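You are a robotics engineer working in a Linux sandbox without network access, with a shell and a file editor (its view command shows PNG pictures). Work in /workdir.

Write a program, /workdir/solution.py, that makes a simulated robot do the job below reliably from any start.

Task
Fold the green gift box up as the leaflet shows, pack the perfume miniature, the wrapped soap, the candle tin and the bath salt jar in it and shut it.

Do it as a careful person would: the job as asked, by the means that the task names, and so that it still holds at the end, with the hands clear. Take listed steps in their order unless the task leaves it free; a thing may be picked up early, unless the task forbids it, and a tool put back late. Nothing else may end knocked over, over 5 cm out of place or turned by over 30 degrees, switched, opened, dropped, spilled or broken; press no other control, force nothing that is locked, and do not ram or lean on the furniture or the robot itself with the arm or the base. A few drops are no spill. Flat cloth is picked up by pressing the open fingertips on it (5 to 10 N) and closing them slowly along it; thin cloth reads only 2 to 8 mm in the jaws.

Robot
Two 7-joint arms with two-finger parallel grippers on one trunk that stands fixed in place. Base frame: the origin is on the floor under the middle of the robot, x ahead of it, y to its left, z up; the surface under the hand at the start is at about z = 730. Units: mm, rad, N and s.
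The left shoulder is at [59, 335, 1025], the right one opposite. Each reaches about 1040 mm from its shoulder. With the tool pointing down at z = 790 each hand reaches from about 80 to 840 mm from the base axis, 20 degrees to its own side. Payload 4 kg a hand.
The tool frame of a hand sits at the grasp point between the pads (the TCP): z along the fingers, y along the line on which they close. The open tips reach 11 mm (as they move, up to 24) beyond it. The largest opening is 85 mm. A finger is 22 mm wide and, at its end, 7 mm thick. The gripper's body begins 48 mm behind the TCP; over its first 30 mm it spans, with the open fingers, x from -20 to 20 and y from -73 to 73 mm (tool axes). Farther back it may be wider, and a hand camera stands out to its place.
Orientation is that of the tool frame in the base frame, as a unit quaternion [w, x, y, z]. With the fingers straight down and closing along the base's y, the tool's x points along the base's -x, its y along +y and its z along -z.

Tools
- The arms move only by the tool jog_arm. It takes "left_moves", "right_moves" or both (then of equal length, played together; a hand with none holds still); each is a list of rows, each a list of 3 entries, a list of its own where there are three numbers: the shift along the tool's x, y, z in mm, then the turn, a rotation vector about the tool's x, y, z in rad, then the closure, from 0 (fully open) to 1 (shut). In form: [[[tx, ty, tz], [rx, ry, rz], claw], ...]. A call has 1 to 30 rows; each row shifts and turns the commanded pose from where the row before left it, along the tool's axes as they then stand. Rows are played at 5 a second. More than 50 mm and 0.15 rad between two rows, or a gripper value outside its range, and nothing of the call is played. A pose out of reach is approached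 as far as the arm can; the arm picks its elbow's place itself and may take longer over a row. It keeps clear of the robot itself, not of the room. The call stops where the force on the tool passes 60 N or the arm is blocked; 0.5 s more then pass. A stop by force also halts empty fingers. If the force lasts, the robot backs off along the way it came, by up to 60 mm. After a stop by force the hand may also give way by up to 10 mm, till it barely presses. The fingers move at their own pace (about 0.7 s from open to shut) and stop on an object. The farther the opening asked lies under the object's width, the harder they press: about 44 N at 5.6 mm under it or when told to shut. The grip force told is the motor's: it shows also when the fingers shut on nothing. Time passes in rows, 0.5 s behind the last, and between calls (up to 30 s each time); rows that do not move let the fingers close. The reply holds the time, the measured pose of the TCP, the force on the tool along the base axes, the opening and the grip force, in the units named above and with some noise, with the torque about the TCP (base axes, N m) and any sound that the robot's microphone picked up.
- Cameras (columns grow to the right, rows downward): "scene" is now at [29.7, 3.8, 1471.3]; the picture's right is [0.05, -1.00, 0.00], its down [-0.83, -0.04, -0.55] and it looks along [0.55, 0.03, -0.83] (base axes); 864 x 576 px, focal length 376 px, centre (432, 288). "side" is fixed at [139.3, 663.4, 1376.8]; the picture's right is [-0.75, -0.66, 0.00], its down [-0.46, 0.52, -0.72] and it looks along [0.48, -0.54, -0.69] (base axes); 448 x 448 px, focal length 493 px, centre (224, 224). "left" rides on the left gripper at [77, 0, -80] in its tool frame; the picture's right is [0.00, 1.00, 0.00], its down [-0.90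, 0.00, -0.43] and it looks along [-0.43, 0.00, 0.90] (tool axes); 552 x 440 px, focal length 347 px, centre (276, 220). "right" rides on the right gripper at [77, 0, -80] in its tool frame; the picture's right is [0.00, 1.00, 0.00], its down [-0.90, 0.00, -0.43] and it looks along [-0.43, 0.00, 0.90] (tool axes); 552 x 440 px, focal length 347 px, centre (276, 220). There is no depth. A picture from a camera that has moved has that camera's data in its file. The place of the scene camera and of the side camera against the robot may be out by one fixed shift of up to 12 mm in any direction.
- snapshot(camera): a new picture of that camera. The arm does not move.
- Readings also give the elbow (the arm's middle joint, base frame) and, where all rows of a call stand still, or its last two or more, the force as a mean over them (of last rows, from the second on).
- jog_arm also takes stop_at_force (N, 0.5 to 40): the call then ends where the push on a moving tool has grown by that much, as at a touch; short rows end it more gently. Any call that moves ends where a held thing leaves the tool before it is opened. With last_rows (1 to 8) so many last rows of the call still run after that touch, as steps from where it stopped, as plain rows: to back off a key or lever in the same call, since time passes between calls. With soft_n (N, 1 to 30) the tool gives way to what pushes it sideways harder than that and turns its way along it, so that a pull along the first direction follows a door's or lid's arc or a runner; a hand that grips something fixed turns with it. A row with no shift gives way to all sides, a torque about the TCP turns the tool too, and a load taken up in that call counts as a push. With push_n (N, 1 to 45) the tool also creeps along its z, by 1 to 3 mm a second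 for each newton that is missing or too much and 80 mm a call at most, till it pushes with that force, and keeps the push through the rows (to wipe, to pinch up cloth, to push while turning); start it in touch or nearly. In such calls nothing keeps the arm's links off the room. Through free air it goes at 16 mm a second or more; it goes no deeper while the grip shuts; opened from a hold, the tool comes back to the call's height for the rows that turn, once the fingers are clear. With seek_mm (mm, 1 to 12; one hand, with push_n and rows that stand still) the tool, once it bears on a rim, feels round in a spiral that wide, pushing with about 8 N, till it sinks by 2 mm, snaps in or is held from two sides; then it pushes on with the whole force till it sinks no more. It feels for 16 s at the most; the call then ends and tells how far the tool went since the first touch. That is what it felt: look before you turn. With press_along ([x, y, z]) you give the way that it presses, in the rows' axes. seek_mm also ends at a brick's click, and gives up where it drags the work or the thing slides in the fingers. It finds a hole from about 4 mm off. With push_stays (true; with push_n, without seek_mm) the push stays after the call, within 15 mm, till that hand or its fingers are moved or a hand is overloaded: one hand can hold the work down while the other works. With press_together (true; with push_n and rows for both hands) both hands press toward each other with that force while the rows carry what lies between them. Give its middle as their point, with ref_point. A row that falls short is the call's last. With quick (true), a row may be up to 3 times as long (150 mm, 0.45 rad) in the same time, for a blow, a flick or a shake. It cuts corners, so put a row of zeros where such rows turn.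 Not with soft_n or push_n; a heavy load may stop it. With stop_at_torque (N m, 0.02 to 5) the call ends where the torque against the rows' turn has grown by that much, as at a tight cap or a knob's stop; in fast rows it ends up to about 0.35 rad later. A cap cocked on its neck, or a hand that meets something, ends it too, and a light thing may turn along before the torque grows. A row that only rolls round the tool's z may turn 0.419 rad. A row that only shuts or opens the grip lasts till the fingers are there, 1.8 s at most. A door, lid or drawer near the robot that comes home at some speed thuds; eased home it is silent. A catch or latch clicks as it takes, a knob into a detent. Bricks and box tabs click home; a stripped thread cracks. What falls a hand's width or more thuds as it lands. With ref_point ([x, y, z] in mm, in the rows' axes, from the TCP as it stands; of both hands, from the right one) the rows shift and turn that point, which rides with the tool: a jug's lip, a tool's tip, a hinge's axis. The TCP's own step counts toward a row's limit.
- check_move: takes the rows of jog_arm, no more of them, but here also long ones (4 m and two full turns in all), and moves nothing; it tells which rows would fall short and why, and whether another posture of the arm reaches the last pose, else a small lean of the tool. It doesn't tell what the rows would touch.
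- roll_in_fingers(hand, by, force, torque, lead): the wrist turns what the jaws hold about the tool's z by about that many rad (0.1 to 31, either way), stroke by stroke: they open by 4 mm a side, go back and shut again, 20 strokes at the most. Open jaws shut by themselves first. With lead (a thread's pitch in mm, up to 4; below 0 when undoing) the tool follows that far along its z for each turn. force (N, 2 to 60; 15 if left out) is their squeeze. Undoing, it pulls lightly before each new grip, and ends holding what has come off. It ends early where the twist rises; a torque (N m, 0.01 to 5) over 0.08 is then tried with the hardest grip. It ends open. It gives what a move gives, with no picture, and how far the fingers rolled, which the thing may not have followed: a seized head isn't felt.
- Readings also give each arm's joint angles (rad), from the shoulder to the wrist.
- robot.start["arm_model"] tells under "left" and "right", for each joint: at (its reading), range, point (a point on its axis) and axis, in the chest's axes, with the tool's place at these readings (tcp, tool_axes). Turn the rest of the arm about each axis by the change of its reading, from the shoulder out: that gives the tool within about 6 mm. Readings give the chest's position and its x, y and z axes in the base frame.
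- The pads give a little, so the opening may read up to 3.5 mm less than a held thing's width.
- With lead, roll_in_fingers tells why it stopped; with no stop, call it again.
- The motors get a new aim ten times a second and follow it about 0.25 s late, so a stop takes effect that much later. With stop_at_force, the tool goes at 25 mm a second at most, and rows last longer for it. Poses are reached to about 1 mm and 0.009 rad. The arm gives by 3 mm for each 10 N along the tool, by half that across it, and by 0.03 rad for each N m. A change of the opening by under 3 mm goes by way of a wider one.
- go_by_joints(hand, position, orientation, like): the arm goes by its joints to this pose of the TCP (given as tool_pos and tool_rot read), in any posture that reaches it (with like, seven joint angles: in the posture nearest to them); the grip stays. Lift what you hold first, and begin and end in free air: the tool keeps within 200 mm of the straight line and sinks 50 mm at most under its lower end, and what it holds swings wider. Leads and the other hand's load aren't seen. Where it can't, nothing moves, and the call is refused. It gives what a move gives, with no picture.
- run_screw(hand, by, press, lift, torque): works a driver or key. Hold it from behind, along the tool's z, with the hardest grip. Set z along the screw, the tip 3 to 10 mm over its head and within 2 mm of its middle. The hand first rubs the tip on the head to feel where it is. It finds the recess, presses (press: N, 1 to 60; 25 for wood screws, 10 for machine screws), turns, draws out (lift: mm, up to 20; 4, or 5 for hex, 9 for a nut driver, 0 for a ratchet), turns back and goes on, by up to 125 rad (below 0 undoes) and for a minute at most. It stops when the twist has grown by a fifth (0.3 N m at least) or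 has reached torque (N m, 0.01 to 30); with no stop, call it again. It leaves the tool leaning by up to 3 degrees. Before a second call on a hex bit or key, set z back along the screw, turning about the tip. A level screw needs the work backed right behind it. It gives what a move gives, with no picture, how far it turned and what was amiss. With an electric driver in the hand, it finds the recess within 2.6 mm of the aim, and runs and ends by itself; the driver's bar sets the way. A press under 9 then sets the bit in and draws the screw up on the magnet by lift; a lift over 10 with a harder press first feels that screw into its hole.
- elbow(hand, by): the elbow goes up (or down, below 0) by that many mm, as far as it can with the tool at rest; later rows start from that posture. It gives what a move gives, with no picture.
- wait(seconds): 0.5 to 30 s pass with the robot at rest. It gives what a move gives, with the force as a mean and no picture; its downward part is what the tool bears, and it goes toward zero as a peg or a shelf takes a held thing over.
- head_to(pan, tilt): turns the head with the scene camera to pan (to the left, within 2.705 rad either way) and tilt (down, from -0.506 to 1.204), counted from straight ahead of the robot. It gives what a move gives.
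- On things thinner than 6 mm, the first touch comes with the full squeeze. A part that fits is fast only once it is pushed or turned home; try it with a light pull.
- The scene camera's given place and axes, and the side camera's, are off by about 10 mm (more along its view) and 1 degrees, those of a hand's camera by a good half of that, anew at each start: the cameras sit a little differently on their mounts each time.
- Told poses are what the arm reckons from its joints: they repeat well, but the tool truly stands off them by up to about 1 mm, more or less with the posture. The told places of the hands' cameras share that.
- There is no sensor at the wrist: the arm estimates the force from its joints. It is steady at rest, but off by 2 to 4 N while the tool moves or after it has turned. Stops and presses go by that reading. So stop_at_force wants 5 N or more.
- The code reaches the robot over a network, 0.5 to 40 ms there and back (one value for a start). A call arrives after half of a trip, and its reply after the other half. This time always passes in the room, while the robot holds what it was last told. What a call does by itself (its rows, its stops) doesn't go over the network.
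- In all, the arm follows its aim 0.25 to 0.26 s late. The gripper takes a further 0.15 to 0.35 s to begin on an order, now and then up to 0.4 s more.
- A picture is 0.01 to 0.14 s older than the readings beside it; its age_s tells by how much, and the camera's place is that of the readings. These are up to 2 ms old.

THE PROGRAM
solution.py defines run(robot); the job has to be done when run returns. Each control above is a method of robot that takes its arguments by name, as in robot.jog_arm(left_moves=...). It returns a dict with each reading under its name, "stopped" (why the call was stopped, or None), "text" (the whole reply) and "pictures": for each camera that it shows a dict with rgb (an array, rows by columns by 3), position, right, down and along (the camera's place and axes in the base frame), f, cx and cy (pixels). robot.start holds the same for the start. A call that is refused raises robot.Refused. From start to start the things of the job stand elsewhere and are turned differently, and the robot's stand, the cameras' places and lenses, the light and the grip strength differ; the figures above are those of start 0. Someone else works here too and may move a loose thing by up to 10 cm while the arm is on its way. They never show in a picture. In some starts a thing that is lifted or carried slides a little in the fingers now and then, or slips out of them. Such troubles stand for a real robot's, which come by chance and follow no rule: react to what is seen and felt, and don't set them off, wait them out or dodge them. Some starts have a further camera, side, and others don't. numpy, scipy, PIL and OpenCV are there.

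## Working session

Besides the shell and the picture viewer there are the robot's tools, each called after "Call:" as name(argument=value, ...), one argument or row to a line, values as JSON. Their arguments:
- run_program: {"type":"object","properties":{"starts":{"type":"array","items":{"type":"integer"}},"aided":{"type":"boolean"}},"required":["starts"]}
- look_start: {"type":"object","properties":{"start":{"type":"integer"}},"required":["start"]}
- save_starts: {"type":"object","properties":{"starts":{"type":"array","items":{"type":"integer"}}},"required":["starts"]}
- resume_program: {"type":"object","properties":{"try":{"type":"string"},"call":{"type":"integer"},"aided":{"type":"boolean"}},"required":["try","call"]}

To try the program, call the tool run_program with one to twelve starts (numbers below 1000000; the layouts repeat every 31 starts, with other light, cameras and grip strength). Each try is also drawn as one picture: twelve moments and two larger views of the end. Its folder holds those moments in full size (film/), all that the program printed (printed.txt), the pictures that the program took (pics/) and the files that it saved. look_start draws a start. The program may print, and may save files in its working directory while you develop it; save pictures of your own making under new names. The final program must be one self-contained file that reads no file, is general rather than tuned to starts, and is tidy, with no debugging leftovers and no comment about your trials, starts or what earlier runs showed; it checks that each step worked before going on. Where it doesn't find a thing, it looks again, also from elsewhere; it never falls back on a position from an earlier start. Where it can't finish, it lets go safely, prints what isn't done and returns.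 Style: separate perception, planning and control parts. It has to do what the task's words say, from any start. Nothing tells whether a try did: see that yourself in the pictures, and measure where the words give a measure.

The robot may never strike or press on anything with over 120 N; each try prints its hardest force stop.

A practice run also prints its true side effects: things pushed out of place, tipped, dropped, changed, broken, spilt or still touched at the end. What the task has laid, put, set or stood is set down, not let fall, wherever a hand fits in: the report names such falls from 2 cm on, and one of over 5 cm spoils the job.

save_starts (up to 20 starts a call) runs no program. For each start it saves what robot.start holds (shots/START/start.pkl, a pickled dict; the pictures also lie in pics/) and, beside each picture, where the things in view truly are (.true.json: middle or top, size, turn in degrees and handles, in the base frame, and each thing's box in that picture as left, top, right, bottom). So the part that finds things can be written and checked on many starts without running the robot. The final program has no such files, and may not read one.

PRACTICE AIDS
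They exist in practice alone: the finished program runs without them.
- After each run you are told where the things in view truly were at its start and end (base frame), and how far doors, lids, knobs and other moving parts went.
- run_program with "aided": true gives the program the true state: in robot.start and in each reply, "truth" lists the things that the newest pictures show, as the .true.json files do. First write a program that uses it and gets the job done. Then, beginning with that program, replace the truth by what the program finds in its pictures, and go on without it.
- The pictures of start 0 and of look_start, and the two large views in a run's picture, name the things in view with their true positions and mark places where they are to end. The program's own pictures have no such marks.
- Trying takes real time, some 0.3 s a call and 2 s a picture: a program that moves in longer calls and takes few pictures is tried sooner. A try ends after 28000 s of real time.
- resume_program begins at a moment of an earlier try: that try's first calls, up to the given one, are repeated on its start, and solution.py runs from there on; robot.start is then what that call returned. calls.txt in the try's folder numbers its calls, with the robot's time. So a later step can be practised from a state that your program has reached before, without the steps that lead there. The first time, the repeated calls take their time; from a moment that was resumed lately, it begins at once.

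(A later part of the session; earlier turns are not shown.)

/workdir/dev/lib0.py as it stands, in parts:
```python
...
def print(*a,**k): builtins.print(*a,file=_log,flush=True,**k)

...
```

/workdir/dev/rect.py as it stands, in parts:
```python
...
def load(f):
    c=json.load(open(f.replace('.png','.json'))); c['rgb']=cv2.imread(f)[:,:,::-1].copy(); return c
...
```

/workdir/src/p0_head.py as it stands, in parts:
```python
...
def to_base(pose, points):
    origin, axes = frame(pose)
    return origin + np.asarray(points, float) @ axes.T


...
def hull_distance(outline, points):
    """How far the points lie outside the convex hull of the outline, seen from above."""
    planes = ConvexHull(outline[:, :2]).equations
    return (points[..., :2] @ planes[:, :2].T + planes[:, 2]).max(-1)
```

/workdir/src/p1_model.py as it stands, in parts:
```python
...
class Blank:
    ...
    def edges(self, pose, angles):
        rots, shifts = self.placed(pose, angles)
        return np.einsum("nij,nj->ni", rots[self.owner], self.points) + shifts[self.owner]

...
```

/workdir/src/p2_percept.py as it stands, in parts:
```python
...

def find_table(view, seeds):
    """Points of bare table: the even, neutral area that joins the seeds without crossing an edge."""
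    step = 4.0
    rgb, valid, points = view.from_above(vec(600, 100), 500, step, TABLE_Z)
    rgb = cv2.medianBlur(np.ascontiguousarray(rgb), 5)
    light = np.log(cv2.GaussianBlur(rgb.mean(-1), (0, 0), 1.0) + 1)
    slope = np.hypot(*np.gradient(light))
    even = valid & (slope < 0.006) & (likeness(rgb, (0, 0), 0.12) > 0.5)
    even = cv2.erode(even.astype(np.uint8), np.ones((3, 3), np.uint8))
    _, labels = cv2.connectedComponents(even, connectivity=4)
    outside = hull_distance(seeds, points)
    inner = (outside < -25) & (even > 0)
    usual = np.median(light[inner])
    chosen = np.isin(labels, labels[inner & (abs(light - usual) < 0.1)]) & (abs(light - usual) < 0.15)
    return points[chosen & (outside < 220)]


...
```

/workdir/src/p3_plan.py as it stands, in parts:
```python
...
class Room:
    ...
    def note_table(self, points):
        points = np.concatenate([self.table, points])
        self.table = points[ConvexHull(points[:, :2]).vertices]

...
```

```bash
cd /workdir; for f in e10 e11 e12 e13 e21 e26 e27 t4 t6 pt; do echo "#### $f"; cat dev/$f.py; done
```

```text
#### e10
def run(robot):
    A=Arms(robot); A.claw={'left':1,'right':1}
    A.last=robot.wait(seconds=0.5); B=boxpose(A)
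    crease(A,B,'right',(96.5,0),(1,0),27)
    p,R=A.cmd['left']; A.go('left',p+Z*45); A.last=robot.wait(seconds=0.5); A.sync('left')
    over(A,B,{'left':((-130,0),hand([-1,0])),'right':((5,0),hand([1,0],[1,0],28))})
    hold(A,B,'right',(5,0),30); B=boxpose(A)
    tipgo(A,B,'left',[-130,0,28],step=25)
    crease(A,B,'left',(-96.5,0),(-1,0),27)
    over(A,B,{'left':((-145,65),hand([-1,0])),'right':((40,0),hand([1,0],[1,0],20))})
    hold(A,B,'right',(40,0),20); fold_ear(A,boxpose(A),'left',-1,1,z=10)
    over(A,B,{'right':((145,65),hand([1,0])),'left':((-40,40),hand([-1,0],[-1,0],25))})
    hold(A,B,'left',(-40,40),20); fold_ear(A,boxpose(A),'right',1,1,z=10)
    over(A,B,{'right':((145,-65),hand([1,0]))},z=55); fold_ear(A,boxpose(A),'right',1,-1,z=10)
    over(A,B,{'right':((-145,-65),hand([1,0])),'left':((-10,170),hand([-1,0],[-1,0.5],15))})
    hold(A,B,'left',(-10,170),20); fold_ear(A,boxpose(A),'right',-1,-1,z=10)
    over(A,B,{'left':((-20,50),hand([-0.5,1],[-0.5,1],25)),'right':((0,-175),hand([0,1]))})
    hold(A,B,'left',(-20,50),30); state(A,'ready',B)
    robot.snapshot(camera='side')
#### e11
def run(robot):
    A=Arms(robot); A.claw={'left':1,'right':1}
    A.last=robot.wait(seconds=0.5); B=boxpose(A); h='right'
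    over(A,B,{'right':((-145,-65),hand([1,0]))}); fold_ear(A,boxpose(A),'right',-1,-1,z=10)
    over(A,B,{'right':((0,-175),hand([0,1]))}); B=boxpose(A)
    lift_chain(A,B,h); x=0
    # push the front wall upright, then the inner wall over
    pts=[[x,y-10.6,z] for y,z in ((-108,68),(-98,66),(-88,65),(-78,64))]
    A.run({h:tips(A,B,h,pts)}); state(A,'up',B)
    def P(b,d=28,T=6):
        b=np.radians(b); e=np.array([0,np.sin(b),np.cos(b)]); t=np.array([0,np.cos(b),-np.sin(b)])
        piv=np.array([x,-76.5+7*np.sin(b/2),39.5+7*np.cos(b/2)])
        return piv+e*d+t*(GIVE*T-1.5)+np.array([0,np.interp(np.degrees(b),[75,105],[-10.6,10.6]),0])
    for b0 in range(30,180,15):
        A.run({h:tips(A,B,h,[P(b) for b in np.linspace(b0,b0+15,4)[1:]])}); state(A,'b%d'%(b0+15),B)
        if b0 in(75,135): robot.snapshot(camera='side'); robot.snapshot(camera='right')
    for k in range(3):
        A.go(h,A.cmd[h][0]+B[1]@np.array([0,-3,-1.]),n=2); state(A,'push',B)
    robot.snapshot(camera='side'); robot.snapshot(camera='right')
    tipgo(A,B,h,[x,-40,14],step=6); state(A,'off',B)
    robot.snapshot(camera='side'); robot.snapshot(camera='right')
#### e12
def run(robot):
    A=Arms(robot); A.claw={'left':1,'right':1}
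    A.last=robot.wait(seconds=0.5); B=boxpose(A); h='right'; x=0
    p,R=A.cmd[h]; A.cmd[h]=(p+B[1]@np.array([1.6,4.0,0]),R)
    A.go('left',A.cmd['left'][0]-Z*8,step=4)
    tipgo(A,B,h,[x,-41,9],n=2); tipgo(A,B,h,[x,-41,4],n=2); state(A,'low',B); l0=A.cmd['left'][0]
    for y in range(-46,-84,-4):
        z=np.interp(-y,[46,70],[4,11]); ff=np.interp(-y,[50,80],[0,10])
        A.run({h:tips(A,B,h,[[x,y,z]]*2),'left':A.line('left',l0+B[1]@np.array([0,ff,0]),n=2)}); state(A,'%d,%d'%(y,z),B)
        if 'click' in A.last['text']: break
    robot.snapshot(camera='right')
    A.run({h:tips(A,B,h,[[x,-55,8],[x,-45,8],[x,-35,12]]),'left':A.line('left',l0,n=2)}); state(A,'off',B)
    robot.snapshot(camera='side'); robot.snapshot(camera='right')
#### e13
def run(robot):
    HIDE.update(['Ls','Rs','Lfe','Rfe','Lbe','Rbe','FW','WT','IW'])
    A=Arms(robot); A.claw={'left':1,'right':1}
    A.last=robot.wait(seconds=0.5); B=boxpose(A); h='right'
    A.go(h,A.cmd[h][0]+B[1]@np.array([0,8,0])); resync(A,h)
    tipgo(A,B,h,[0,-73,50],step=20); tipgo(A,B,h,[0,-73,28],step=4); state(A,'top',B)
    resync(A,'left'); B=boxpose(A)
    over(A,B,{'right':((140,196),hand([1,0])),'left':((-5,196),hand([-1,0],[-1,0],28))})
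    hold(A,B,'left',(-5,196),38); fold(A,'right',(92,196),(1,0),29.5,16,2)
    B=boxpose(A)
    over(A,B,{'left':((-140,196),hand([-1,0])),'right':((5,196),hand([1,0],[1,-0.4],28))})
    hold(A,B,'right',(5,196),38); fold(A,'left',(-92,196),(-1,0),29.5,16,2)
    B=boxpose(A)
    over(A,B,{'left':((0,305),hand([0,1])),'right':((0,165),hand([0,-1],[0.3,-1],28))})
    hold(A,B,'right',(0,165),40); fold(A,'left',(0,257.7),(0,1),30,18,2)
    up(A,['left','right']); B=boxpose(A)
    over(A,B,{'left':((0,285),hand([0,1])),'right':((0,-83),hand([1,0],[1,-0.6],25))})
    state(A,'end',B)
    robot.snapshot(camera='side'); robot.snapshot(camera='left')
#### e21
def run(robot):
    HIDE.update(['Ls','Rs','Lfe','Rfe','FW','IW','BW','Lw','Rw'])
    A=Arms(robot); A.claw={'left':1,'right':1}
    robot.snapshot(camera='side'); A.last=robot.wait(seconds=0.5); B=boxpose(A); h='left'
    H3=np.array([0,257.7,1.5]); o3=np.array([0,1.,0]); L=30; r=21
    tipgo(A,B,h,H3+o3*(L+15.6)+Z*5,step=12)
    A.run({h:tips(A,B,h,[H3+o3*(10.6+L*np.cos(np.radians(d))-GIVE*6)+Z*(5+(r-5)*(d-25)/65) for d in np.linspace(25,80,8)])})
    crease(A,B,h,(0,257.7),(0,1),r,target=100,T=6,secs=1)
    resync(A,'right'); B=boxpose(A)
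    over(A,B,{'left':((-70,98),hand([-1,0])),'right':((20,-10),hand([1,0],[1,-0.5],28))})
    hold(A,B,'right',(20,-10),25); ear2(A,boxpose(A),'left',-1,1,start=55); unhold(A,'right')
    over(A,B,{'right':((70,98),hand([1,0])),'left':((-20,-10),hand([-1,0],[-1,0],28))})
    hold(A,B,'left',(-20,-10),25); ear2(A,boxpose(A),'right',1,1,start=55); unhold(A,'left'); B=boxpose(A)
    over(A,B,{'left':((0,285),hand([0,1])),'right':((10,-20),hand([0,-1],[0.3,-0.9],30))})
    hold(A,B,'right',(10,-20),35); state(A,'hold',B)
    B=boxpose(A)
    tipgo(A,B,h,[0,285,8],step=25); tipgo(A,B,h,[0,285,-1],step=4)
    tipgo(A,B,h,[0,259.2+10.6-7,-1],step=4)
    follow(A,B,h,[(0,0,138,0,0),(4,12,138,0,0),(10,26,139,0,0),(16,40,140,0,0)])
    tipgo(A,B,h,[0,270,100],step=15); tipgo(A,B,h,[0,285,18],step=25); state(A,'off a=%.0f'%bwang(A),B)
    follow(A,B,h,[(0,14,155,-22,0),(0,15,143,-22,0),(20,22,143,-22,0),(48,42,120,0,0),(70,52,115,0,0)],snap=(4,))
    follow(A,B,h,[(70,52,115,0,0),(45,40,118,0,0),(20,22,150,-25,0)])
    unhold(A,'right'); B=boxpose(A); state(A,'stage1 a=%.0f'%bwang(A),B); robot.snapshot(camera='side')
    tipgo(A,B,'right',[10,-105,60]); tipgo(A,B,'right',[10,-100,12],step=15); tipgo(A,B,'right',[10,-88,12],step=4); state(A,'stop',B)
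    follow(A,B,h,[(20,22,150,-25,0),(32,26,143,-24,0),(50,42,118,0,0),(68,55,95,0,0),(82,62,75,0,0),(86,72,72,0,0),(86,80,70,0,0)],snap=(6,))
    B=boxpose(A)
    cornerf(A,B,'right',[(-92,25),(-100,45),(-100,64)],'up')
    cornerf(A,B,'right',[(-90,64),(-80,63),(-72,61),(-67,59),(-63,57)],'tuck'); robot.snapshot(camera='side')
    follow(A,B,h,[(86,80,70,0,0),(86,88,70,0,0)])
    cornerf(A,B,'right',[(-70,57),(-85,57),(-110,60)],'out'); robot.snapshot(camera='side')
    follow(A,B,h,[(86,88,70,0,0),(90,90,80,-2,0),(92,90,100,-8,0)])
    A.last=robot.wait(seconds=5); state(A,'held a=%.0f'%bwang(A),B)
    A.go(h,A.meas(h)[0]+Z*1,step=3); state(A,'off a=%.0f'%bwang(A),B)
    for _ in range(2): A.go(h,A.cmd[h][0]+Z*10,step=3); state(A,'off a=%.0f'%bwang(A),B)
    A.go(h,A.cmd[h][0]+Z*90,step=10); state(A,'off a=%.0f'%bwang(A),B)
    for _ in range(2): A.last=robot.wait(seconds=5); state(A,'wait a=%.0f'%bwang(A),B)
    robot.snapshot(camera='side'); robot.snapshot(camera='left')
#### e26
def fold_pt(a): return np.array([76.5+38*np.cos(np.radians(a)),1.5+38*np.sin(np.radians(a))])
def run(robot):
    HIDE.update(['Ls','Rs','Lfe','Rfe','FW','IW','BW','Lw','Rw'])
    A=Arms(robot); A.claw={'left':1,'right':1}
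    robot.snapshot(camera='side'); A.last=robot.wait(seconds=0.5); B=boxpose(A); h='left'
    hold(A,B,'right',(10,-20),35); B=boxpose(A)
    tipgo(A,B,h,[0,300,100]); tipgo(A,B,h,[0,300,8],step=25); tipgo(A,B,h,[0,300,-1],step=4)
    tipgo(A,B,h,[0,259.2+10.6-7,-1],step=4)
    follow(A,B,h,[(0,0,138,0,0),(4,12,138,0,0),(9,28,139,0,0),(12,46,140,0,0)])
    tipgo(A,B,h,[0,280,100],step=15); tipgo(A,B,h,[0,300,16],step=25)
    follow(A,B,h,[(0,14,165,-22,0),(0,15,143,-22,0),(8,38,143,-22,8),(10,62,121,0,20),(9,83,105,0,20),(3,89,50,0,20),(0,88,10,0,20)])
    corner(A,B,h,[(114,8),(112,8)],20,'in')
    for aa in ((4,8,12,16),(21,26,31,36),(41,46)):
        corner(A,B,h,[fold_pt(a)+[-2.5,np.interp(a,[0,8,30,50],[6.5,8,8,6])] for a in aa],20,str(aa[-1]))
    robot.snapshot(camera='side'); A.last=robot.wait(seconds=2)
    corner(A,B,h,[(100,26),(110,18),(125,12),(160,12)],20,'off')
    unhold(A,'right'); B=boxpose(A); state(A,'stage1 a=%.0f'%bwang(A),B)
    tipgo(A,B,'right',[10,-105,60]); tipgo(A,B,'right',[10,-100,8],step=15); tipgo(A,B,'right',[10,-87,8],step=4); state(A,'stop',B)
    corner(A,B,h,[(140,9),(122,9),(113,9),(109,9)],16,'re')
    for aa in ((28,34,40,46),(52,58,64,70),(77,84,91,98)):
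        corner(A,B,h,[fold_pt(a)+[-6,-np.interp(a,[22,45,90],[7,8,12])] for a in aa],16,str(aa[-1]))
    A.last=robot.wait(seconds=4); robot.snapshot(camera='side')
    corner(A,B,h,[(80,27),(92,26),(105,24),(120,24)],16,'off'); B=boxpose(A)
    follow(A,B,h,[(30,50,17,0,16),(48,50,17,0,16),(66,54,17,0,16),(84,60,17,0,16),(92,66,17,0,16),(92,72,17,-2,16)])
    A.go(h,A.cmd[h][0]-Z*10+B[1]@[0,-2,0],step=3); state(A,'pin a=%.0f'%bwang(A),B); robot.snapshot(camera='side')
    B=boxpose(A); g='right'
    def fr(y,z,ln,x=0):
        R=B[1]@hand([0,-1],[0,-1],ln); return (Wd(B,[x,y,z])-R@[-10.6,0,24],R,1)
    A.go(g,*fr(-104,30,20)[:2]); A.go(g,*fr(-104,45,3)[:2])
    A.run({g:[fr(y,45,3) for y in(-92,-87,-83,-79,-75)]}); state(A,'t1 a=%.0f'%bwang(A),B)
    A.run({g:[fr(y,45,3) for y in(-71,-67,-64,-61)]}); state(A,'t2 a=%.0f'%bwang(A),B); robot.snapshot(camera='side')
    def roll(l0,l1):
        p,R=A.cmd[h]; c=p+R@[-3,0,24]; P=[]
        for ln in np.linspace(l0,l1,4)[1:]:
            Q=B[1]@hand([0,1],[0,1],ln+1e-6); P.append((c-Q@[-3,0,24]-Z*0.25*(l0-ln)+B[1]@[0,-0.15*(l0-ln),0],Q,1))
        A.run({h:P}); state(A,'roll a=%.0f'%bwang(A),B)
    roll(16,8); roll(8,0)
    for x0,x1 in((0,20),(20,-20),(-20,0)):
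        A.run({g:[fr(-61,45,3,x) for x in np.linspace(x0,x1,5)[1:]]}); state(A,'wipe a=%.0f'%bwang(A),B)
    robot.snapshot(camera='side')
    A.run({g:[fr(-70,45,3),fr(-80,48,3),fr(-85,75,3),fr(-60,80,3),fr(-40,80,3)]}); state(A,'out a=%.0f'%bwang(A),B); robot.snapshot(camera='side')
    A.run({g:[fr(-40,z,3) for z in(70,62,56,50,45,40,35,31)]}); state(A,'press a=%.0f'%bwang(A),B)
    A.last=robot.wait(seconds=5); state(A,'held a=%.0f'%bwang(A),B)
    unhold(A,h,120); h=g; state(A,'unpin a=%.0f'%bwang(A),B)
    A.go(h,A.meas(h)[0]+Z*1,step=3); state(A,'off a=%.0f'%bwang(A),B)
    for _ in range(2): A.go(h,A.cmd[h][0]+Z*10,step=3); state(A,'off a=%.0f'%bwang(A),B)
    A.go(h,A.cmd[h][0]+B[1]@[0,-120,30],step=20); state(A,'off a=%.0f'%bwang(A),B)
    for _ in range(2): A.last=robot.wait(seconds=10); state(A,'wait a=%.0f'%bwang(A),B)
    robot.snapshot(camera='side'); robot.snapshot(camera='left')
#### e27
import pickle
def run(robot):
    t0=time.time()
    A=Arms(robot); A.claw={'left':1,'right':1}; rec=[]
    T=truth(A); b=T.get('green gift box')
    SG={'left':1,'right':-1}
    def park(h):
        posture(A,h,np.array([330,SG[h]*470,980.]),hand([1,-SG[h]*0.5]))
    for h in SG: park(h)
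    A.go('left',c=1); A.go('right',c=1); print(list(A.last.keys()),A.last.get('pictures') and list(A.last['pictures']))
    A.last=robot.snapshot(camera='scene'); print(list(A.last.keys()))
    T=truth(A); B=boxpose(A); print([(k,v['centre'],v['yaw']) for k,v in T.items() if 'gift' in k or 'board' in k])
    board=T.get('goods board')
    def log(h,tag):
        A.last=robot.wait(seconds=0.5)
        rec.append(dict(h=h,tag=tag,cmd=A.cmd[h],meas=A.meas(h),F=A.force(h),T=np.array(A.last[h+'_wrist_torque']),q=A.last[h+'_joint angles'],elbow=A.last[h+'_elbow']))
    for h in SG:
        sh=np.array([59,SG[h]*335.]); c=Wd(B,[0,30,0]); d=c[:2]-sh; D=np.linalg.norm(d); d/=D
        for a in(-110,0,110):
            cam=(rz(a)@[*d,0])[:2]
            for ln in(0,10,20,30,40):
                R=hand(cam,-d,ln); al=R@[-.43,0,.9]; p=c-al*330-R@[77,0,-80]; w=p-R[:,2]*310
                if np.linalg.norm(w-[*sh,1025])<690: break
            A.run({h:turnpath(A,h,p,R)}); log(h,'view'); print(h,a,ln,A.last[h+'_joint angles']); robot.snapshot(camera=h)
        for ln,ld in((0,[1,0]),(28,-d),(28,[0,SG[h]])):
            R=hand(d,ld,ln); p=c+Z*60-R[:,2]*24
            if np.linalg.norm(p-R[:,2]*310-[*sh,1025])>715: continue
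            A.run({h:turnpath(A,h,p,R)}); A.go(h,p-Z*45); log(h,'free')
            for z in(58,64,70):
                A.go(h,p-Z*z,step=5); log(h,'z')
            press(A,h,40); log(h,'z'); p0=A.cmd[h][0]
            for v in([7,0,0],[-7,0,0],[0,0,0],[0,7,0],[0,-7,0],[0,0,0]):
                A.go(h,p0+v,step=5); log(h,'lat')
            A.go(h,p+Z*60,step=15); log(h,'free')
        if h=='right' and board:
            c=np.array(board['centre'],float); d=c[:2]-sh; d/=np.linalg.norm(d)
            for dist,cl in((300,1),(200,0)):
                R=hand(d); p=c-R@[-.43,0,.9]*dist-R@[77,0,-80]
                A.run({h:turnpath(A,h,p+Z*0,R,cl)}); robot.wait(seconds=1); robot.snapshot(camera=h)
        A.run({h:turnpath(A,h,np.array([330,SG[h]*470,980.]),hand([1,-SG[h]*0.5]))})
    pickle.dump(dict(rec=rec,start={k:v for k,v in robot.start.items() if k!='pictures'},truth=T),open('rec.pkl','wb'))
    print('wall',t0,time.time())
#### t4
exec(open('/workdir/dev/pt.py').read())
R=json.load(open('/workdir/dev/rooms.json')); t=time.time(); S=leaflet_steps()
ims=[]
for s in (map(int,sys.argv[1:]) if len(sys.argv)>1 else range(31)):
    T=R[str(s)]; room=Room(); pose=np.array(T['box'],float); t=time.time()
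    room.add('board',Block(np.array(T['board']),(170,200,36))); room.add('leaflet',Block(np.array(T['leaflet']),LEAFLET,LEAFLET_SLOPE)); room.note_table(to_base(pose,room.BORNE))
    todo=list(S); ang={}; line='%2d %s'%(s,pose.astype(int).tolist()); P=[(pose,{})]
    while todo:
        pick=lambda:min(((x.stance(room,pose),x) for x in due(todo)),key=lambda z:z[0].cost)
        st,x=pick()
        if st.cost>1.4 and ang:
            gain,hand,grip,way=slide_route(room,pose,ang,todo)
            if gain>0.7: pose=way[-1]; line+=' >%s%s'%(hand[0],pose.astype(int).tolist()); st,x=pick(); P.append((pose,dict(ang)))
        line+=' %s%.1f'%(st.worker[0],st.cost)+('(%s)'%x.name if st.cost>2 else ''); todo.remove(x); ang.update(x.leaves)
    print(line.replace(', ',','),'%.0fs'%(time.time()-t),flush=True)
    im=np.full((225,250,3),255,np.uint8); px=lambda p:np.stack([(650-p[...,1])/5,(1200-p[...,0])/5],-1).astype(np.int32)
    for b in room.blocks.values(): cv2.fillPoly(im,[px(b.corners()[[0,1,3,2]])],(150,120,90))
    cv2.polylines(im,[px(room.table[ConvexHull(room.table[:,:2]).vertices])],True,(200,200,200))
    for (p,a),col in zip(P,[(255,0,0),(0,170,0),(0,0,255),(0,0,0),(255,0,255),(0,200,200)]):
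        for q in px(BLANK.edges(p,a)[BLANK.is_cut]): cv2.circle(im,tuple(q),0,col)
    cv2.putText(im,str(s),(2,14),0,.5,(0,0,0)); ims.append(im)
sheet(ims,7)
#### t6
exec(open('/workdir/dev/pt.py').read())
R=json.load(open('/workdir/dev/rooms.json')); ims=[]
for s in range(31):
    v=View(Camera('scene'),pic(f'/workdir/shots/{s}/pics/000_scene.png'),[]); T=R[str(s)]; room=Room()
    sc,pose=search_box(v,{},vec(550,80),350,np.arange(-180,180,5)); p,_,o=fit_box([v],pose,{},spans=(15,8,4))
    v.camera.mount=np.r_[v.told_axes.T@np.r_[np.array(T['box'][:2])-p[:2],0],0,0,0]; pose=np.array(T['box'],float)
    l=find_leaflet(v)[1]
    if s not in(4,29): T['leaflet']=l.tolist()
    if s==29: T['leaflet']=[850,145,-98]
    T['board']=find_board(v)[1].tolist()
    room.add('board',Block(np.array(T['board']),(170,200,36))); room.add('leaflet',Block(np.array(T['leaflet']),LEAFLET,LEAFLET_SLOPE)); room.note_table(to_base(pose,room.BORNE))
    P=find_table(v,room.table); room.note_table(P); T['table']=room.table.tolist()
    im,_,_=v.from_above(vec(600,100),500,4,730); im=np.clip(im,0,255).astype(np.uint8); px=lambda p:((p[:,:2]-[100,-400])/4).round().astype(np.int32)
    q=px(P); im[q[:,1],q[:,0],2]=255; cv2.polylines(im,[px(room.table)],True,(255,0,0)); ims.append(np.ascontiguousarray(im.transpose(1,0,2)[::-1,::-1]))
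sheet(ims,7); json.dump(R,open('/workdir/dev/rooms.json','w'))
#### pt
import sys,glob,json,time,pickle,os
import numpy as np
np.set_printoptions(suppress=True,precision=2,linewidth=200)
exec(''.join(open(f).read() for f in sorted(glob.glob('/workdir/src/p[0-3]*.py'))))
def pic(f):
    c=json.load(open(f.replace('.png','.json'))); c['rgb']=cv2.imread(f)[:,:,::-1].copy(); return c
def ownballs(p,w=0):
    ax=np.stack([p['right'],p['down'],p['along']],1); M=np.array([[0,-.9,-.43],[1,0,0],[0,-.43,.9]]); M=Rotation.from_matrix(M).as_matrix()
    R=ax@M.T; t=np.array(p['position'])-R@[77,0,-80]; b=hand_balls(w); return np.c_[b[:,:3]@R.T+t,b[:,3]]
def draw(o,sc=1.5):
    im=cv2.resize(np.clip(o.view.rgb,0,255).astype(np.uint8),None,fx=sc,fy=sc)
    for p,t,f in zip(o.pixels,o.targets,o.found):
        cv2.circle(im,tuple(np.round(((p+.5)*sc-.5)*8).astype(int)),8,(255,255,0) if f else (255,0,0),-1,cv2.LINE_AA,3)
    return im
def sheet(ims,cols,f='/workdir/v/m.png'):
    h=max(i.shape[0] for i in ims); w=max(i.shape[1] for i in ims); W=np.zeros((h*((len(ims)+cols-1)//cols),w*cols,3),np.uint8)
    for k,i in enumerate(ims): W[k//cols*h:k//cols*h+i.shape[0],k%cols*w:k%cols*w+i.shape[1]]=i
    cv2.imwrite(f,W[:,:,::-1])
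def calib(s):
    d=f'/workdir/runs/042_start{s}/pics/'; C={n:Camera(n) for n in('scene','left','right')}
    sc=View(C['scene'],pic(sorted(glob.glob(d+'*scene.png'))[1]),[]); t=time.time()
    score,pose=search_box(sc,{},vec(550,80),350,np.arange(-180,180,5)); pose,_,o=fit_box([sc],pose,{},spans=(15,8,4)); print('coarse',score,pose,agreement(o),time.time()-t)
    V=[]
    for h in HANDS:
        if h=='left' and s==1: pass
        for f in sorted(glob.glob(d+f'*_{h}.png'))[1:4]:
            p=pic(f); V.append(View(C[h],p,ownballs(p)))
    return C,sc,V,pose
```

View /workdir/start0/pics/000_scene.png

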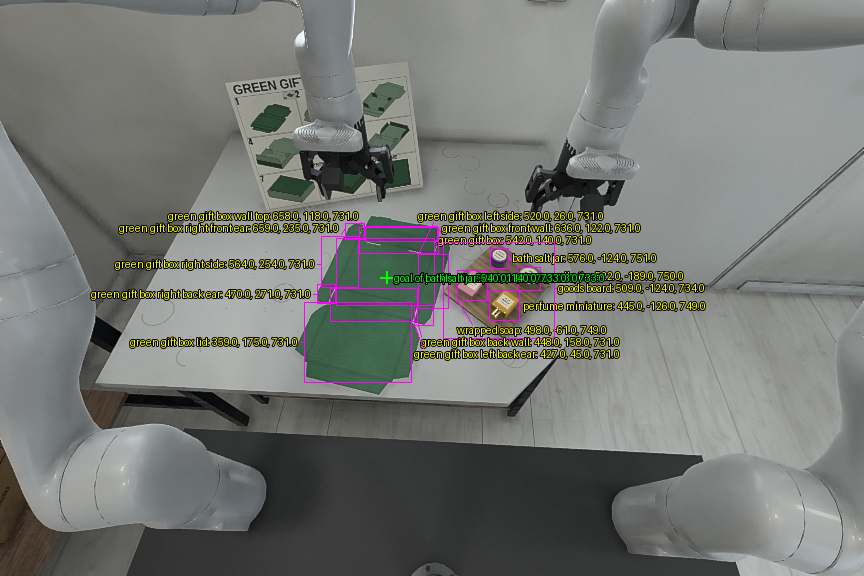

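```bash
cd /workdir; cat dev/t5.py dev/t2.py dev/t3.py dev/fitc.py; cat dev/log.sh dev/show.sh dev/mont.py; python3 -c "
import json;R=json.load(open('dev/rooms.json'))
for k,v in R.items(): print(k,[int(x) for x in v['box']],[int(x) for x in v['board']],[int(x) for x in v['leaflet']])"; cat runs/042_start1/log.txt | cut -c1-400 | head -30
```

```text
exec(open('/workdir/dev/pt.py').read())
pose=vec(402,168,-76); room=Room(); room.add('leaflet',Block(vec(848,229,-90),LEAFLET,LEAFLET_SLOPE)); room.add('board',Block(vec(505,-168,75),(170,200,36)))
H=hand_axes; F=frame(pose)[1]
cases={'side R':(((-7,3,7),H(180,180,28)),((80,0,12),H(0))),'side L':(((-82,0,12),H(180)),((6,2,8),H(0,0,28))),
'ear Lb':(((-72,55,10),H(180)),((40,0,6),H(0,0,20))),'ear Rb':(((-42,40,7),H(180,180,25)),((72,57,11),H(0))),'ear Lf':(((-18,38,7),H(116,116,25)),((-72,-57,16),H(0))),
'roll':(((-18,38,7),H(116,116,25)),((-3,-35,40),H(90))),'wingR':(((-5,196,7),H(180,180,28)),((81,196,5),H(0))),'wingL':(((-80,196,7),H(180)),((9,199,8),H(0,-22,28))),
'flap':(((0,250,10),H(90)),((-5,170,8),H(270,287,28))),'flap0':(((0,305,1),H(90)),((-5,170,8),H(270,287,28))),'stop':(((0,83,25),H(90,90,16)),((9,-90,8),H(270,288,30))),'tuck':(((0,72,40),H(90)),((0,-50,35),H(270,270,3)))}
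for k,(l,r) in cases.items():
    P=[(to_base(pose,t),F@a) for t,a in(l,r)]
    print('%-7s'%k,'hands %.0f'%hands_gap(*P[0],*P[1]),'forearms %.0f'%forearms_gap(wrist_at(*P[0]),wrist_at(*P[1])),[ (np.round(posture(h,*p)).tolist(),round(float((room.gap(balls_at(*p,OUTER_BALLS))-OUTER_BALLS[:,3]).min()))) for h,p in zip(HANDS,P)])
S=leaflet_steps()
for s in S:
    if s.helper: print(s.name,s.pairs.min(1).round(2),s.helper.costs.min().round(2),sorted(set((tuple(t[0,:2].astype(int).tolist()),int(round(bearing(-a[0][:,2]))),int(round(np.degrees(np.arccos(-a[0][2,2]))))) for t,a in zip(s.helper.tips,s.helper.axes)))[:9])
exec(open('/workdir/dev/pt.py').read())
for s in(13,21,1):
    C,sc,V,pose=calib(s); vs=[v for v in V if v.camera.name=='right']
    p,_,o=fit_box(vs,pose,{},cameras=[C['right']],spans=(30,20,12,8,4,2,1.5))
    T=pickle.load(open(f'/workdir/runs/042_start{s}/rec.pkl','rb'))['truth']
    for f,w in zip(sorted(glob.glob(f'/workdir/runs/042_start{s}/pics/*_right.png'))[-2:],(0,85)):
        v=View(C['right'],pic(f),ownballs(pic(f),w)); line=''; t0=time.time()
        for g in GOODS:
            t=T[g.name]; c=to_base((*t['centre'][:2],t['yaw']),(0,-9.5 if g.name[0]=='p' else 0,0))
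            sg,p=find_good(v,g,vec(*T['goods board']['centre']),150,738,2); sg2,p=find_good(v,g,p,8,738,1); line+=' | %.2f %.2f %s %.0f'%(sg,sg2,(p[:2]-c[:2]).round(1),wrap(p[2]-t['yaw'],1 if g.is_round else 180))
        print(s,line,round(time.time()-t0,1))
exec(open('/workdir/dev/pt.py').read())
L=json.load(open('/workdir/dev/lay.json')); out={}; ims=[]
def d(p,t,per=360): return '   -    ' if t is None or p is None else '%3.0f,%3.0f'%(np.hypot(*(p[:2]-t[:2])),wrap(p[2]-t[2],per))
for s in range(31):
    v=View(Camera('scene'),pic(f'/workdir/shots/{s}/pics/000_scene.png'),[]); T=L[str(s)]; t=time.time()
    sb,b=find_board(v); sl,l=find_leaflet(v); line='%2d board %.2f %s leaf %.2f %s'%(s,sb,d(b,T['goods board'],180),sl,None if l is None else l.round())
    for g in GOODS:
        sg,p=find_good(v,g,b,150,738,2); line+=' | %.2f %s'%(sg,d(p,T[g.name],1 if g.is_round else 180))
    print(line,'%.1f'%(time.time()-t)); out[s]=dict(box=T['green gift box'],board=T['goods board'] or b.tolist(),leaflet=T['gift box leaflet'] or (None if l is None else l.tolist()))
    im=np.clip(v.rgb,0,255).astype(np.uint8).copy()
    cv2.polylines(im,[v.project(to_base(b,[(85,100,8),(85,-100,8),(-85,-100,8),(-85,100,8)])).astype(np.int32)],True,(255,0,0),2)
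    if l is not None: cv2.polylines(im,[v.project(to_base(l,[(210,-96,0),(210,90,265),(-210,90,265),(-210,-96,0)])).astype(np.int32)],True,(255,0,0),2)
    ims.append(cv2.resize(im[:420,170:700],None,fx=.42,fy=.42,interpolation=cv2.INTER_AREA))
sheet(ims,7); json.dump(out,open('/workdir/dev/rooms.json','w'))
import pickle,numpy as np,sys
sys.path.insert(0,'dev'); from kin import *
np.set_printoptions(suppress=True,precision=2,linewidth=200)
from scipy.optimize import nnls,least_squares
G=[]
for s in(13,21,1):
    D=pickle.load(open(f'runs/042_start{s}/rec.pkl','rb')); K={h:Kin(D['start'],h) for h in('left','right')}
    for r in D['rec']:
        if r['tag']=='view': continue
        k=K[r['h']]; x,Q,P,A=k.fk(np.array(r['q'])); tip=x+Q[:,2]*24
        t=lambda x:x[0]+x[1][:,2]*24
        e=dict(J=np.cross(A,tip-P).T,A=A.T,Q=Q,d=t(r['meas'])-t(r['cmd']),w=Rot.from_matrix(r['meas'][1]@r['cmd'][1].T).as_rotvec(),F=r['F'],id=(s,r['h']),q=r['q'])
        if r['tag']=='free':
            if tip[2]<770: G.append([e])
        elif r['F'][2]>7: G[-1].append(e)
def C(p,s): return s['J']@np.diag(np.array([p[0]]*4+[p[1]]*3)/1e6)@s['J'].T+s['Q']@np.diag([p[3],p[3],p[2]])@s['Q'].T
def res(p,g=None):
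    out=[]
    for g in G:
        e=np.array([np.linalg.solve(C(p,s),s['d'])-s['F'] for s in g]); out.append(e-e.mean(0))
    return np.concatenate(out).ravel()
r=least_squares(res,[1,2.5,.3,.15],bounds=(1e-4,100)); print(r.x,r.fun.reshape(-1,3).std(0))
print(res([1,2.5,.3,.15]).reshape(-1,3).std(0))
for g in G[::3]:
    print(g[0]['id'],C(r.x,g[1]).ravel())
    for s in g: print('   ',s['F'],s['d'],np.linalg.solve(C(r.x,s),s['d'])-s['F'])
#!/bin/bash
d=$(ls -d /workdir/runs/* | sort -V | tail -1); echo $d; cat $d/log.txt | cut -c1-${1:-200}; tail -1 $d/calls.txt
#!/bin/bash
cd /workdir; date; dev/log.sh; d=$(ls -d runs/* | sort -V | tail -1)
python3 dev/mont.py ${1:-4} ${2:-400} $(ls $d/pics/*.png | tail -n ${3:-6})
import sys,glob
from PIL import Image, ImageDraw
def mont(fs,out='v/m.png',cols=3,w=552,rot=0):
    ims=[Image.open(f).convert('RGB') for f in fs]
    ims=[i.rotate(rot) if rot else i for i in ims]
    ims=[i.resize((w,int(i.height*w/i.width)),Image.LANCZOS) for i in ims]
    h=max(i.height for i in ims); rows=(len(ims)+cols-1)//cols
    W=Image.new('RGB',(w*cols,h*rows))
    for k,(i,f) in enumerate(zip(ims,fs)):
        ImageDraw.Draw(i).text((3,3),f.split('/')[-1],fill=(255,255,0)); W.paste(i,((k%cols)*w,(k//cols)*h))
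    W.save(out)
if __name__=='__main__':
    mont(sys.argv[3:],cols=int(sys.argv[1]),w=int(sys.argv[2]))
0 [542, 140, 79] [512, -128, 52] [876, 279, -74]
1 [487, 192, 47] [524, -172, 176] [795, 44, -100]
2 [658, 52, 102] [392, -236, 148] [823, -278, -146]
3 [609, 97, -39] [536, -168, 76] [959, -183, -138]
4 [428, 234, -113] [576, -176, 32] [920, 225, -92]
5 [359, 200, -92] [528, -132, 176] [795, 90, -85]
6 [395, 207, -26] [548, -140, 144] [796, 277, -93]
7 [610, 54, -125] [436, -280, 0] [965, -242, -140]
8 [600, 75, -109] [480, -200, 136] [965, -184, -140]
9 [568, 151, -90] [436, -220, 76] [901, -198, -126]
10 [514, 169, -16] [524, -164, 4] [855, 32, -75]
11 [513, 201, -7] [472, -132, 56] [883, 22, -102]
12 [619, 81, -37] [364, -224, 164] [945, -122, -151]
13 [645, 67, -10] [396, -136, 120] [833, -233, -141]
14 [582, -10, -111] [364, -224, 156] [947, -200, -132]
15 [449, 257, -65] [600, -188, 92] [929, 176, -108]
16 [611, 226, -41] [492, -176, 140] [922, -150, -153]
17 [625, 83, -148] [396, -120, 160] [884, -297, -129]
18 [613, 75, -128] [368, -280, 36] [901, -214, -141]
19 [603, 121, -31] [348, -212, 156] [840, -224, -156]
20 [616, 8, -25] [484, -280, 80] [807, -406, -140]
21 [603, -65, -56] [404, -332, 148] [853, -387, -128]
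22 [383, 244, -58] [492, -152, 76] [820, 229, -92]
23 [401, 235, 4] [476, -176, 100] [833, 18, -103]
24 [626, 190, -21] [484, -128, 144] [1027, -39, -139]
25 [523, 9, -81] [404, -264, 108] [829, -315, -132]
26 [436, 199, 41] [428, -124, 120] [876, -17, -105]
27 [458, 185, -18] [456, -84, 64] [822, 192, -106]
28 [552, 28, -107] [376, -180, 96] [787, -303, -132]
29 [502, 196, -57] [440, -128, 84] [850, 145, -98]
30 [513, 194, -35] [396, -144, 104] [881, 169, -98]
posture left [-0.48, 0.5, -0.0, 1.5, 0.0, 1.1, 0.94] [-0.85, 0.093, -0.394, 2.0, 0.038, 1.058, 0.906] None 6.1
posture right [-0.48, 0.5, -0.0, 1.5, 0.0, 1.1, 0.94] [-0.855, 0.093, -0.405, 2.002, 0.044, 1.056, 0.894] None 11.5
['stopped', 'text', 'clock', 'left_tool_pos', 'left_tool_rot', 'left_force', 'left_mean force', 'left_wrist_torque', 'left_grip_width', 'left_grip_force', 'left_joint angles', 'left_elbow', 'right_tool_pos', 'right_tool_rot', 'right_force', 'right_mean force', 'right_wrist_torque', 'right_grip_width', 'right_grip_force', 'right_joint angles', 'right_elbow', "right joints allow a turn about the too
['stopped', 'text', 'taken', 'truth', 'pictures']
[('green gift box', [487.0, 192.0, 731.0], 47.0), ('goods board', [522.0, -164.0, 734.0], 176.0)]
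left -110 0 [-0.169, 0.473, -0.862, 1.777, 0.414, 1.079, 1.368]
left 0 0 [0.086, 0.529, -0.307, 1.508, 0.175, 1.129, -0.138]
left 110 0 [0.229, 0.33, 0.134, 1.801, -0.051, 1.007, -1.7]
right -110 10 [0.932, 0.698, 0.22, 1.213, -0.192, 1.079, -1.679]
right 0 20 [0.813, 0.686, -0.223, 1.237, 0.201, 0.887, -0.129]
right 110 10 [0.714, 0.784, -0.66, 1.203, 0.543, 1.138, 1.475]
wall 1797989445.5501435 1797989753.2189436
```

```bash
cd /workdir; python3 - <<'E'
import re
p='src/p2_percept.py'; s=open(p).read()
s=s.replace('''def find_table(view, seeds):
    """Points of bare table: the even, neutral area that joins the seeds without crossing an edge."""''','''def find_table(view, seeds, blank):
    """Points of bare table: the even, neutral areas that lie among the seeds or touch the blank."""''')
s=s.replace('''    chosen = np.isin(labels, labels[inner & (abs(light - usual) < 0.1)]) & (abs(light - usual) < 0.15)
''','''    inner |= (hull_distance(blank, points) < 12) & (even > 0)
    chosen = np.isin(labels, labels[inner & (abs(light - usual) < 0.1)]) & (abs(light - usual) < 0.15)
''')
open(p,'w').write(s)
p='dev/t6.py'; s=open(p).read()
s=s.replace("find_table(v,room.table)","find_table(v,room.table,BLANK.edges(pose,{}))"); open(p,'w').write(s)
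p='dev/t4.py'; s=open(p).read()
s=s.replace("room.note_table(to_base(pose,room.BORNE))","room.note_table(np.array(T['table']))"); open(p,'w').write(s)
E
python3 dev/t6.py
```

```text
(no output)
```

View /workdir/v/m.png

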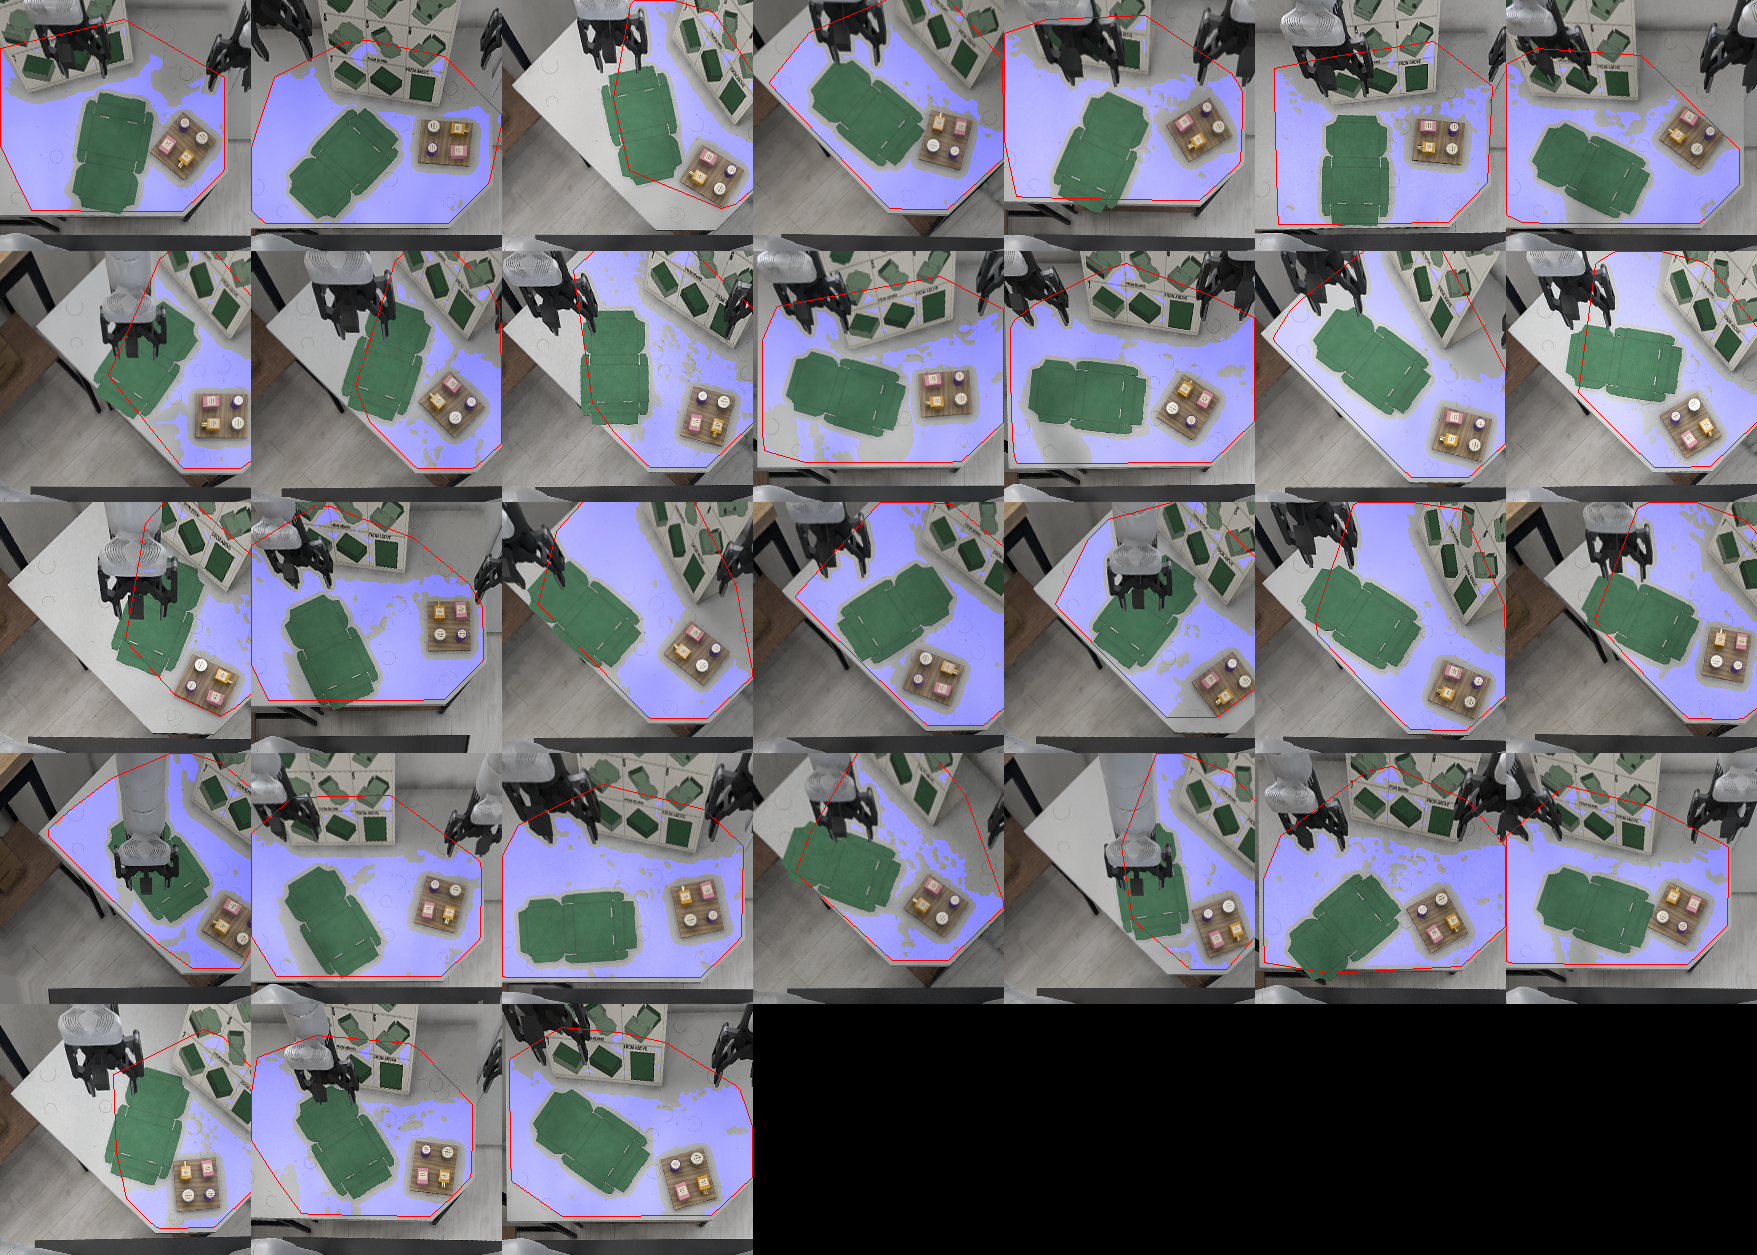

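```bash
cd /workdir; python3 - <<'E'
p='src/p2_percept.py'; s=open(p).read()
s=s.replace("labels[inner & (abs(light - usual) < 0.1)]) & (abs(light - usual) < 0.15)","labels[inner & (light > usual - 0.08)]) & (light > usual - 0.15)")
open(p,'w').write(s)
E
python3 dev/t6.py; python3 -c "
import cv2; i=cv2.imread('/workdir/v/m.png'); cv2.imwrite('/workdir/v/m2.png',cv2.resize(i,None,fx=.55,fy=.55,interpolation=cv2.INTER_AREA))"; (OMP_NUM_THREADS=1 python3 dev/t4.py $(seq 0 15) > /tmp/a.txt & OMP_NUM_THREADS=1 python3 dev/t4.py $(seq 16 30) >/tmp/b.txt; wait); cat /tmp/a.txt /tmp/b.txt
```

```text
 0 [542,140,79] l0.2 >l[522,180,59] r0.5 l0.2 r0.3 l0.4 r0.5 l0.9 l0.0 r0.6 r0.7 l0.8 l0.0 >l[562,180,9] l0.4 13s
 1 [487,192,47] l0.3 r0.5 l0.2 r0.3 r0.3 l0.4 r0.7 l0.0 r0.7 l0.8 >r[547,52,-3] l0.3 l0.0 l0.5 7s
 2 [658,52,102] l0.4 r0.6 r0.2 l0.5 l0.7 >r[578,12,12] r0.3 r0.4 r0.0 l0.3 l0.4 r0.7 l0.2 l0.2 13s
 3 [609,97,-39] l0.8 r0.9 l0.3 r0.4 r0.4 l1.1 r1.3 l0.0 >l[549,37,-9] l0.3 l0.8 r0.9 l0.0 l0.8 8s
 4 [428,234,-113] l0.6 r0.7 l0.3 r0.3 r0.3 l0.6 r0.7 r0.3 l0.3 r0.8 l1.2 l0.7 >l[528,174,-3] l0.2 2s
 5 [359,200,-92] r0.5 l0.7 l0.4 r0.5 r0.5 r1.4 >l[499,320,-182] l0.4 l0.1 l0.3 r0.4 r0.5 l0.3 >l[539,200,-352] l0.4 8s
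 6 [395,207,-26] l0.5 r0.6 l0.2 r0.2 r0.3 >r[435,127,-16] l0.8 r0.8 r0.0 l0.4 l0.5 r1.0 r0.0 l1.0 9s
 7 [610,54,-125] l0.4 r0.6 l0.2 r0.4 r0.4 l1.0 l1.2 l0.0 >l[650,-106,15] l0.4 r0.6 l1.0 r0.4 l1.0 2s
 8 [600,75,-109] l0.2 r0.5 l0.2 r0.4 r0.5 l0.6 r1.3 l0.0 >l[540,55,-119] r0.9 l1.1 >l[560,55,-139] r1.5 l0.0 r2.2(lid) 3s
 9 [568,151,-90] l0.2 r0.4 l0.2 r0.3 l0.4 r0.9 r1.3 l0.0 l1.3 >l[568,11,10] l0.3 l0.4 l0.1 l0.2 9s
10 [514,169,-16] l0.5 r0.6 r0.2 l0.4 r0.5 l0.7 r0.7 l0.0 l0.6 >l[514,69,14] l0.3 r0.7 l0.0 l0.9 14s
11 [513,201,-7] l0.4 r0.6 l0.1 r0.2 l0.7 r1.0 r0.9 l0.0 l0.7 >r[573,101,23] l0.3 r1.0 l0.0 l0.6 17s
12 [619,81,-37] l0.9 r1.0 l0.3 r0.3 r0.4 l1.3 r1.0 l0.0 >l[539,-19,3] l0.3 l0.4 r0.5 r0.0 l0.1 13s
13 [645,67,-10] r0.9 >l[545,187,-150] r0.6 l0.2 r0.3 l0.5 r0.6 l0.8 l0.0 r0.6 l1.1 r1.2 l0.0 r1.0 4s
14 [582,-10,-111] l0.3 r0.4 l0.1 r0.3 r0.4 l0.7 l1.1 l0.0 >r[522,-30,-1] l0.3 l0.4 r0.4 r0.0 l0.1 13s
15 [449,257,-65] r0.6 l0.7 r0.2 l0.4 l0.4 l1.4 r1.0 r0.1 l1.1 >l[509,17,5] l0.3 r0.5 l0.0 l0.6 15s
16 [611,226,-41] l1.0 >l[511,166,-131] r0.9 l0.2 l0.3 r0.3 r0.3 l0.8 l0.2 l0.8 r0.9 r1.1 l0.1 >l[631,66,9] l0.3 6s
17 [625,83,-148] l0.8 r0.9 l0.3 l0.4 r0.4 >l[645,-37,12] l0.5 r0.4 r0.1 l0.4 r0.8 l1.0 r0.8 l0.3 4s
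18 [613,75,-128] l0.5 r0.7 l0.2 r0.4 r0.5 l1.0 l1.1 l0.0 >r[553,-65,2] l0.3 r0.5 l0.5 r0.0 l0.1 9s
19 [603,121,-31] r0.9 r1.4 r0.3 l0.4 r0.5 l0.8 r1.1 l0.0 l1.4 >l[523,-19,-1] l0.3 r0.5 r0.0 l0.1 9s
20 [616,8,-25] l1.0 r1.3 r0.3 l0.4 r0.5 >l[636,108,155] r0.4 l0.7 l0.0 r0.5 l0.7 r1.2 l0.2 r1.3 4s
21 [603,-65,-56] r0.3 l0.6 r0.2 l0.4 l0.4 r0.8 r1.3 r0.0 >r[583,55,-186] r0.3 l0.6 r0.6 l0.1 r0.1 10s
22 [383,244,-58] r0.4 l1.1 r0.2 l0.4 l0.4 r0.7 >r[503,284,-178] l0.4 l0.1 r0.4 r0.5 l0.5 l0.3 r1.2 11s
23 [401,235,4] l0.3 r0.5 r0.2 l0.3 r0.7 r0.9 r0.8 r0.0 l0.8 l0.9 >r[481,35,4] r0.5 r0.0 l0.8 10s
24 [626,190,-21] r1.0 >l[526,210,-131] r0.9 l0.2 l0.2 r0.4 r0.5 l0.7 l0.2 l0.9 r1.0 r1.3 l0.1 >l[646,70,-1] l0.4 5s
25 [523,9,-81] l0.2 r0.3 l0.2 r0.3 l0.4 >l[503,-31,-111] l0.6 l1.0 l0.0 r0.4 l0.9 >l[583,29,-171] r0.3 l0.2 r0.1 2s
26 [436,199,41] l0.4 r0.5 l0.3 r0.3 r0.3 l0.4 r0.7 l0.1 r0.9 l0.9 >r[536,99,1] l0.4 l0.0 l0.5 9s
27 [458,185,-18] r0.4 l0.4 l0.1 r0.2 r0.3 l0.8 >l[518,345,172] l0.4 l0.0 r0.3 l0.3 r0.8 l0.2 >l[538,205,2] l0.4 8s
28 [552,28,-107] l0.3 r0.4 l0.2 r0.3 l0.6 >l[592,-52,3] r0.6 r0.3 r0.0 l0.3 r0.7 l0.8 r0.1 l0.1 6s
29 [502,196,-57] r0.6 l0.7 r0.1 l0.3 l0.5 r0.5 r0.9 r0.0 >l[562,76,13] l0.3 l0.5 r1.1 l0.0 l0.2 14s
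30 [513,194,-35] r0.6 l0.7 l0.2 r0.3 r0.4 l0.5 r1.2 r0.0 l0.8 >r[593,34,15] l0.3 r0.9 l0.2 l0.2 13s
```

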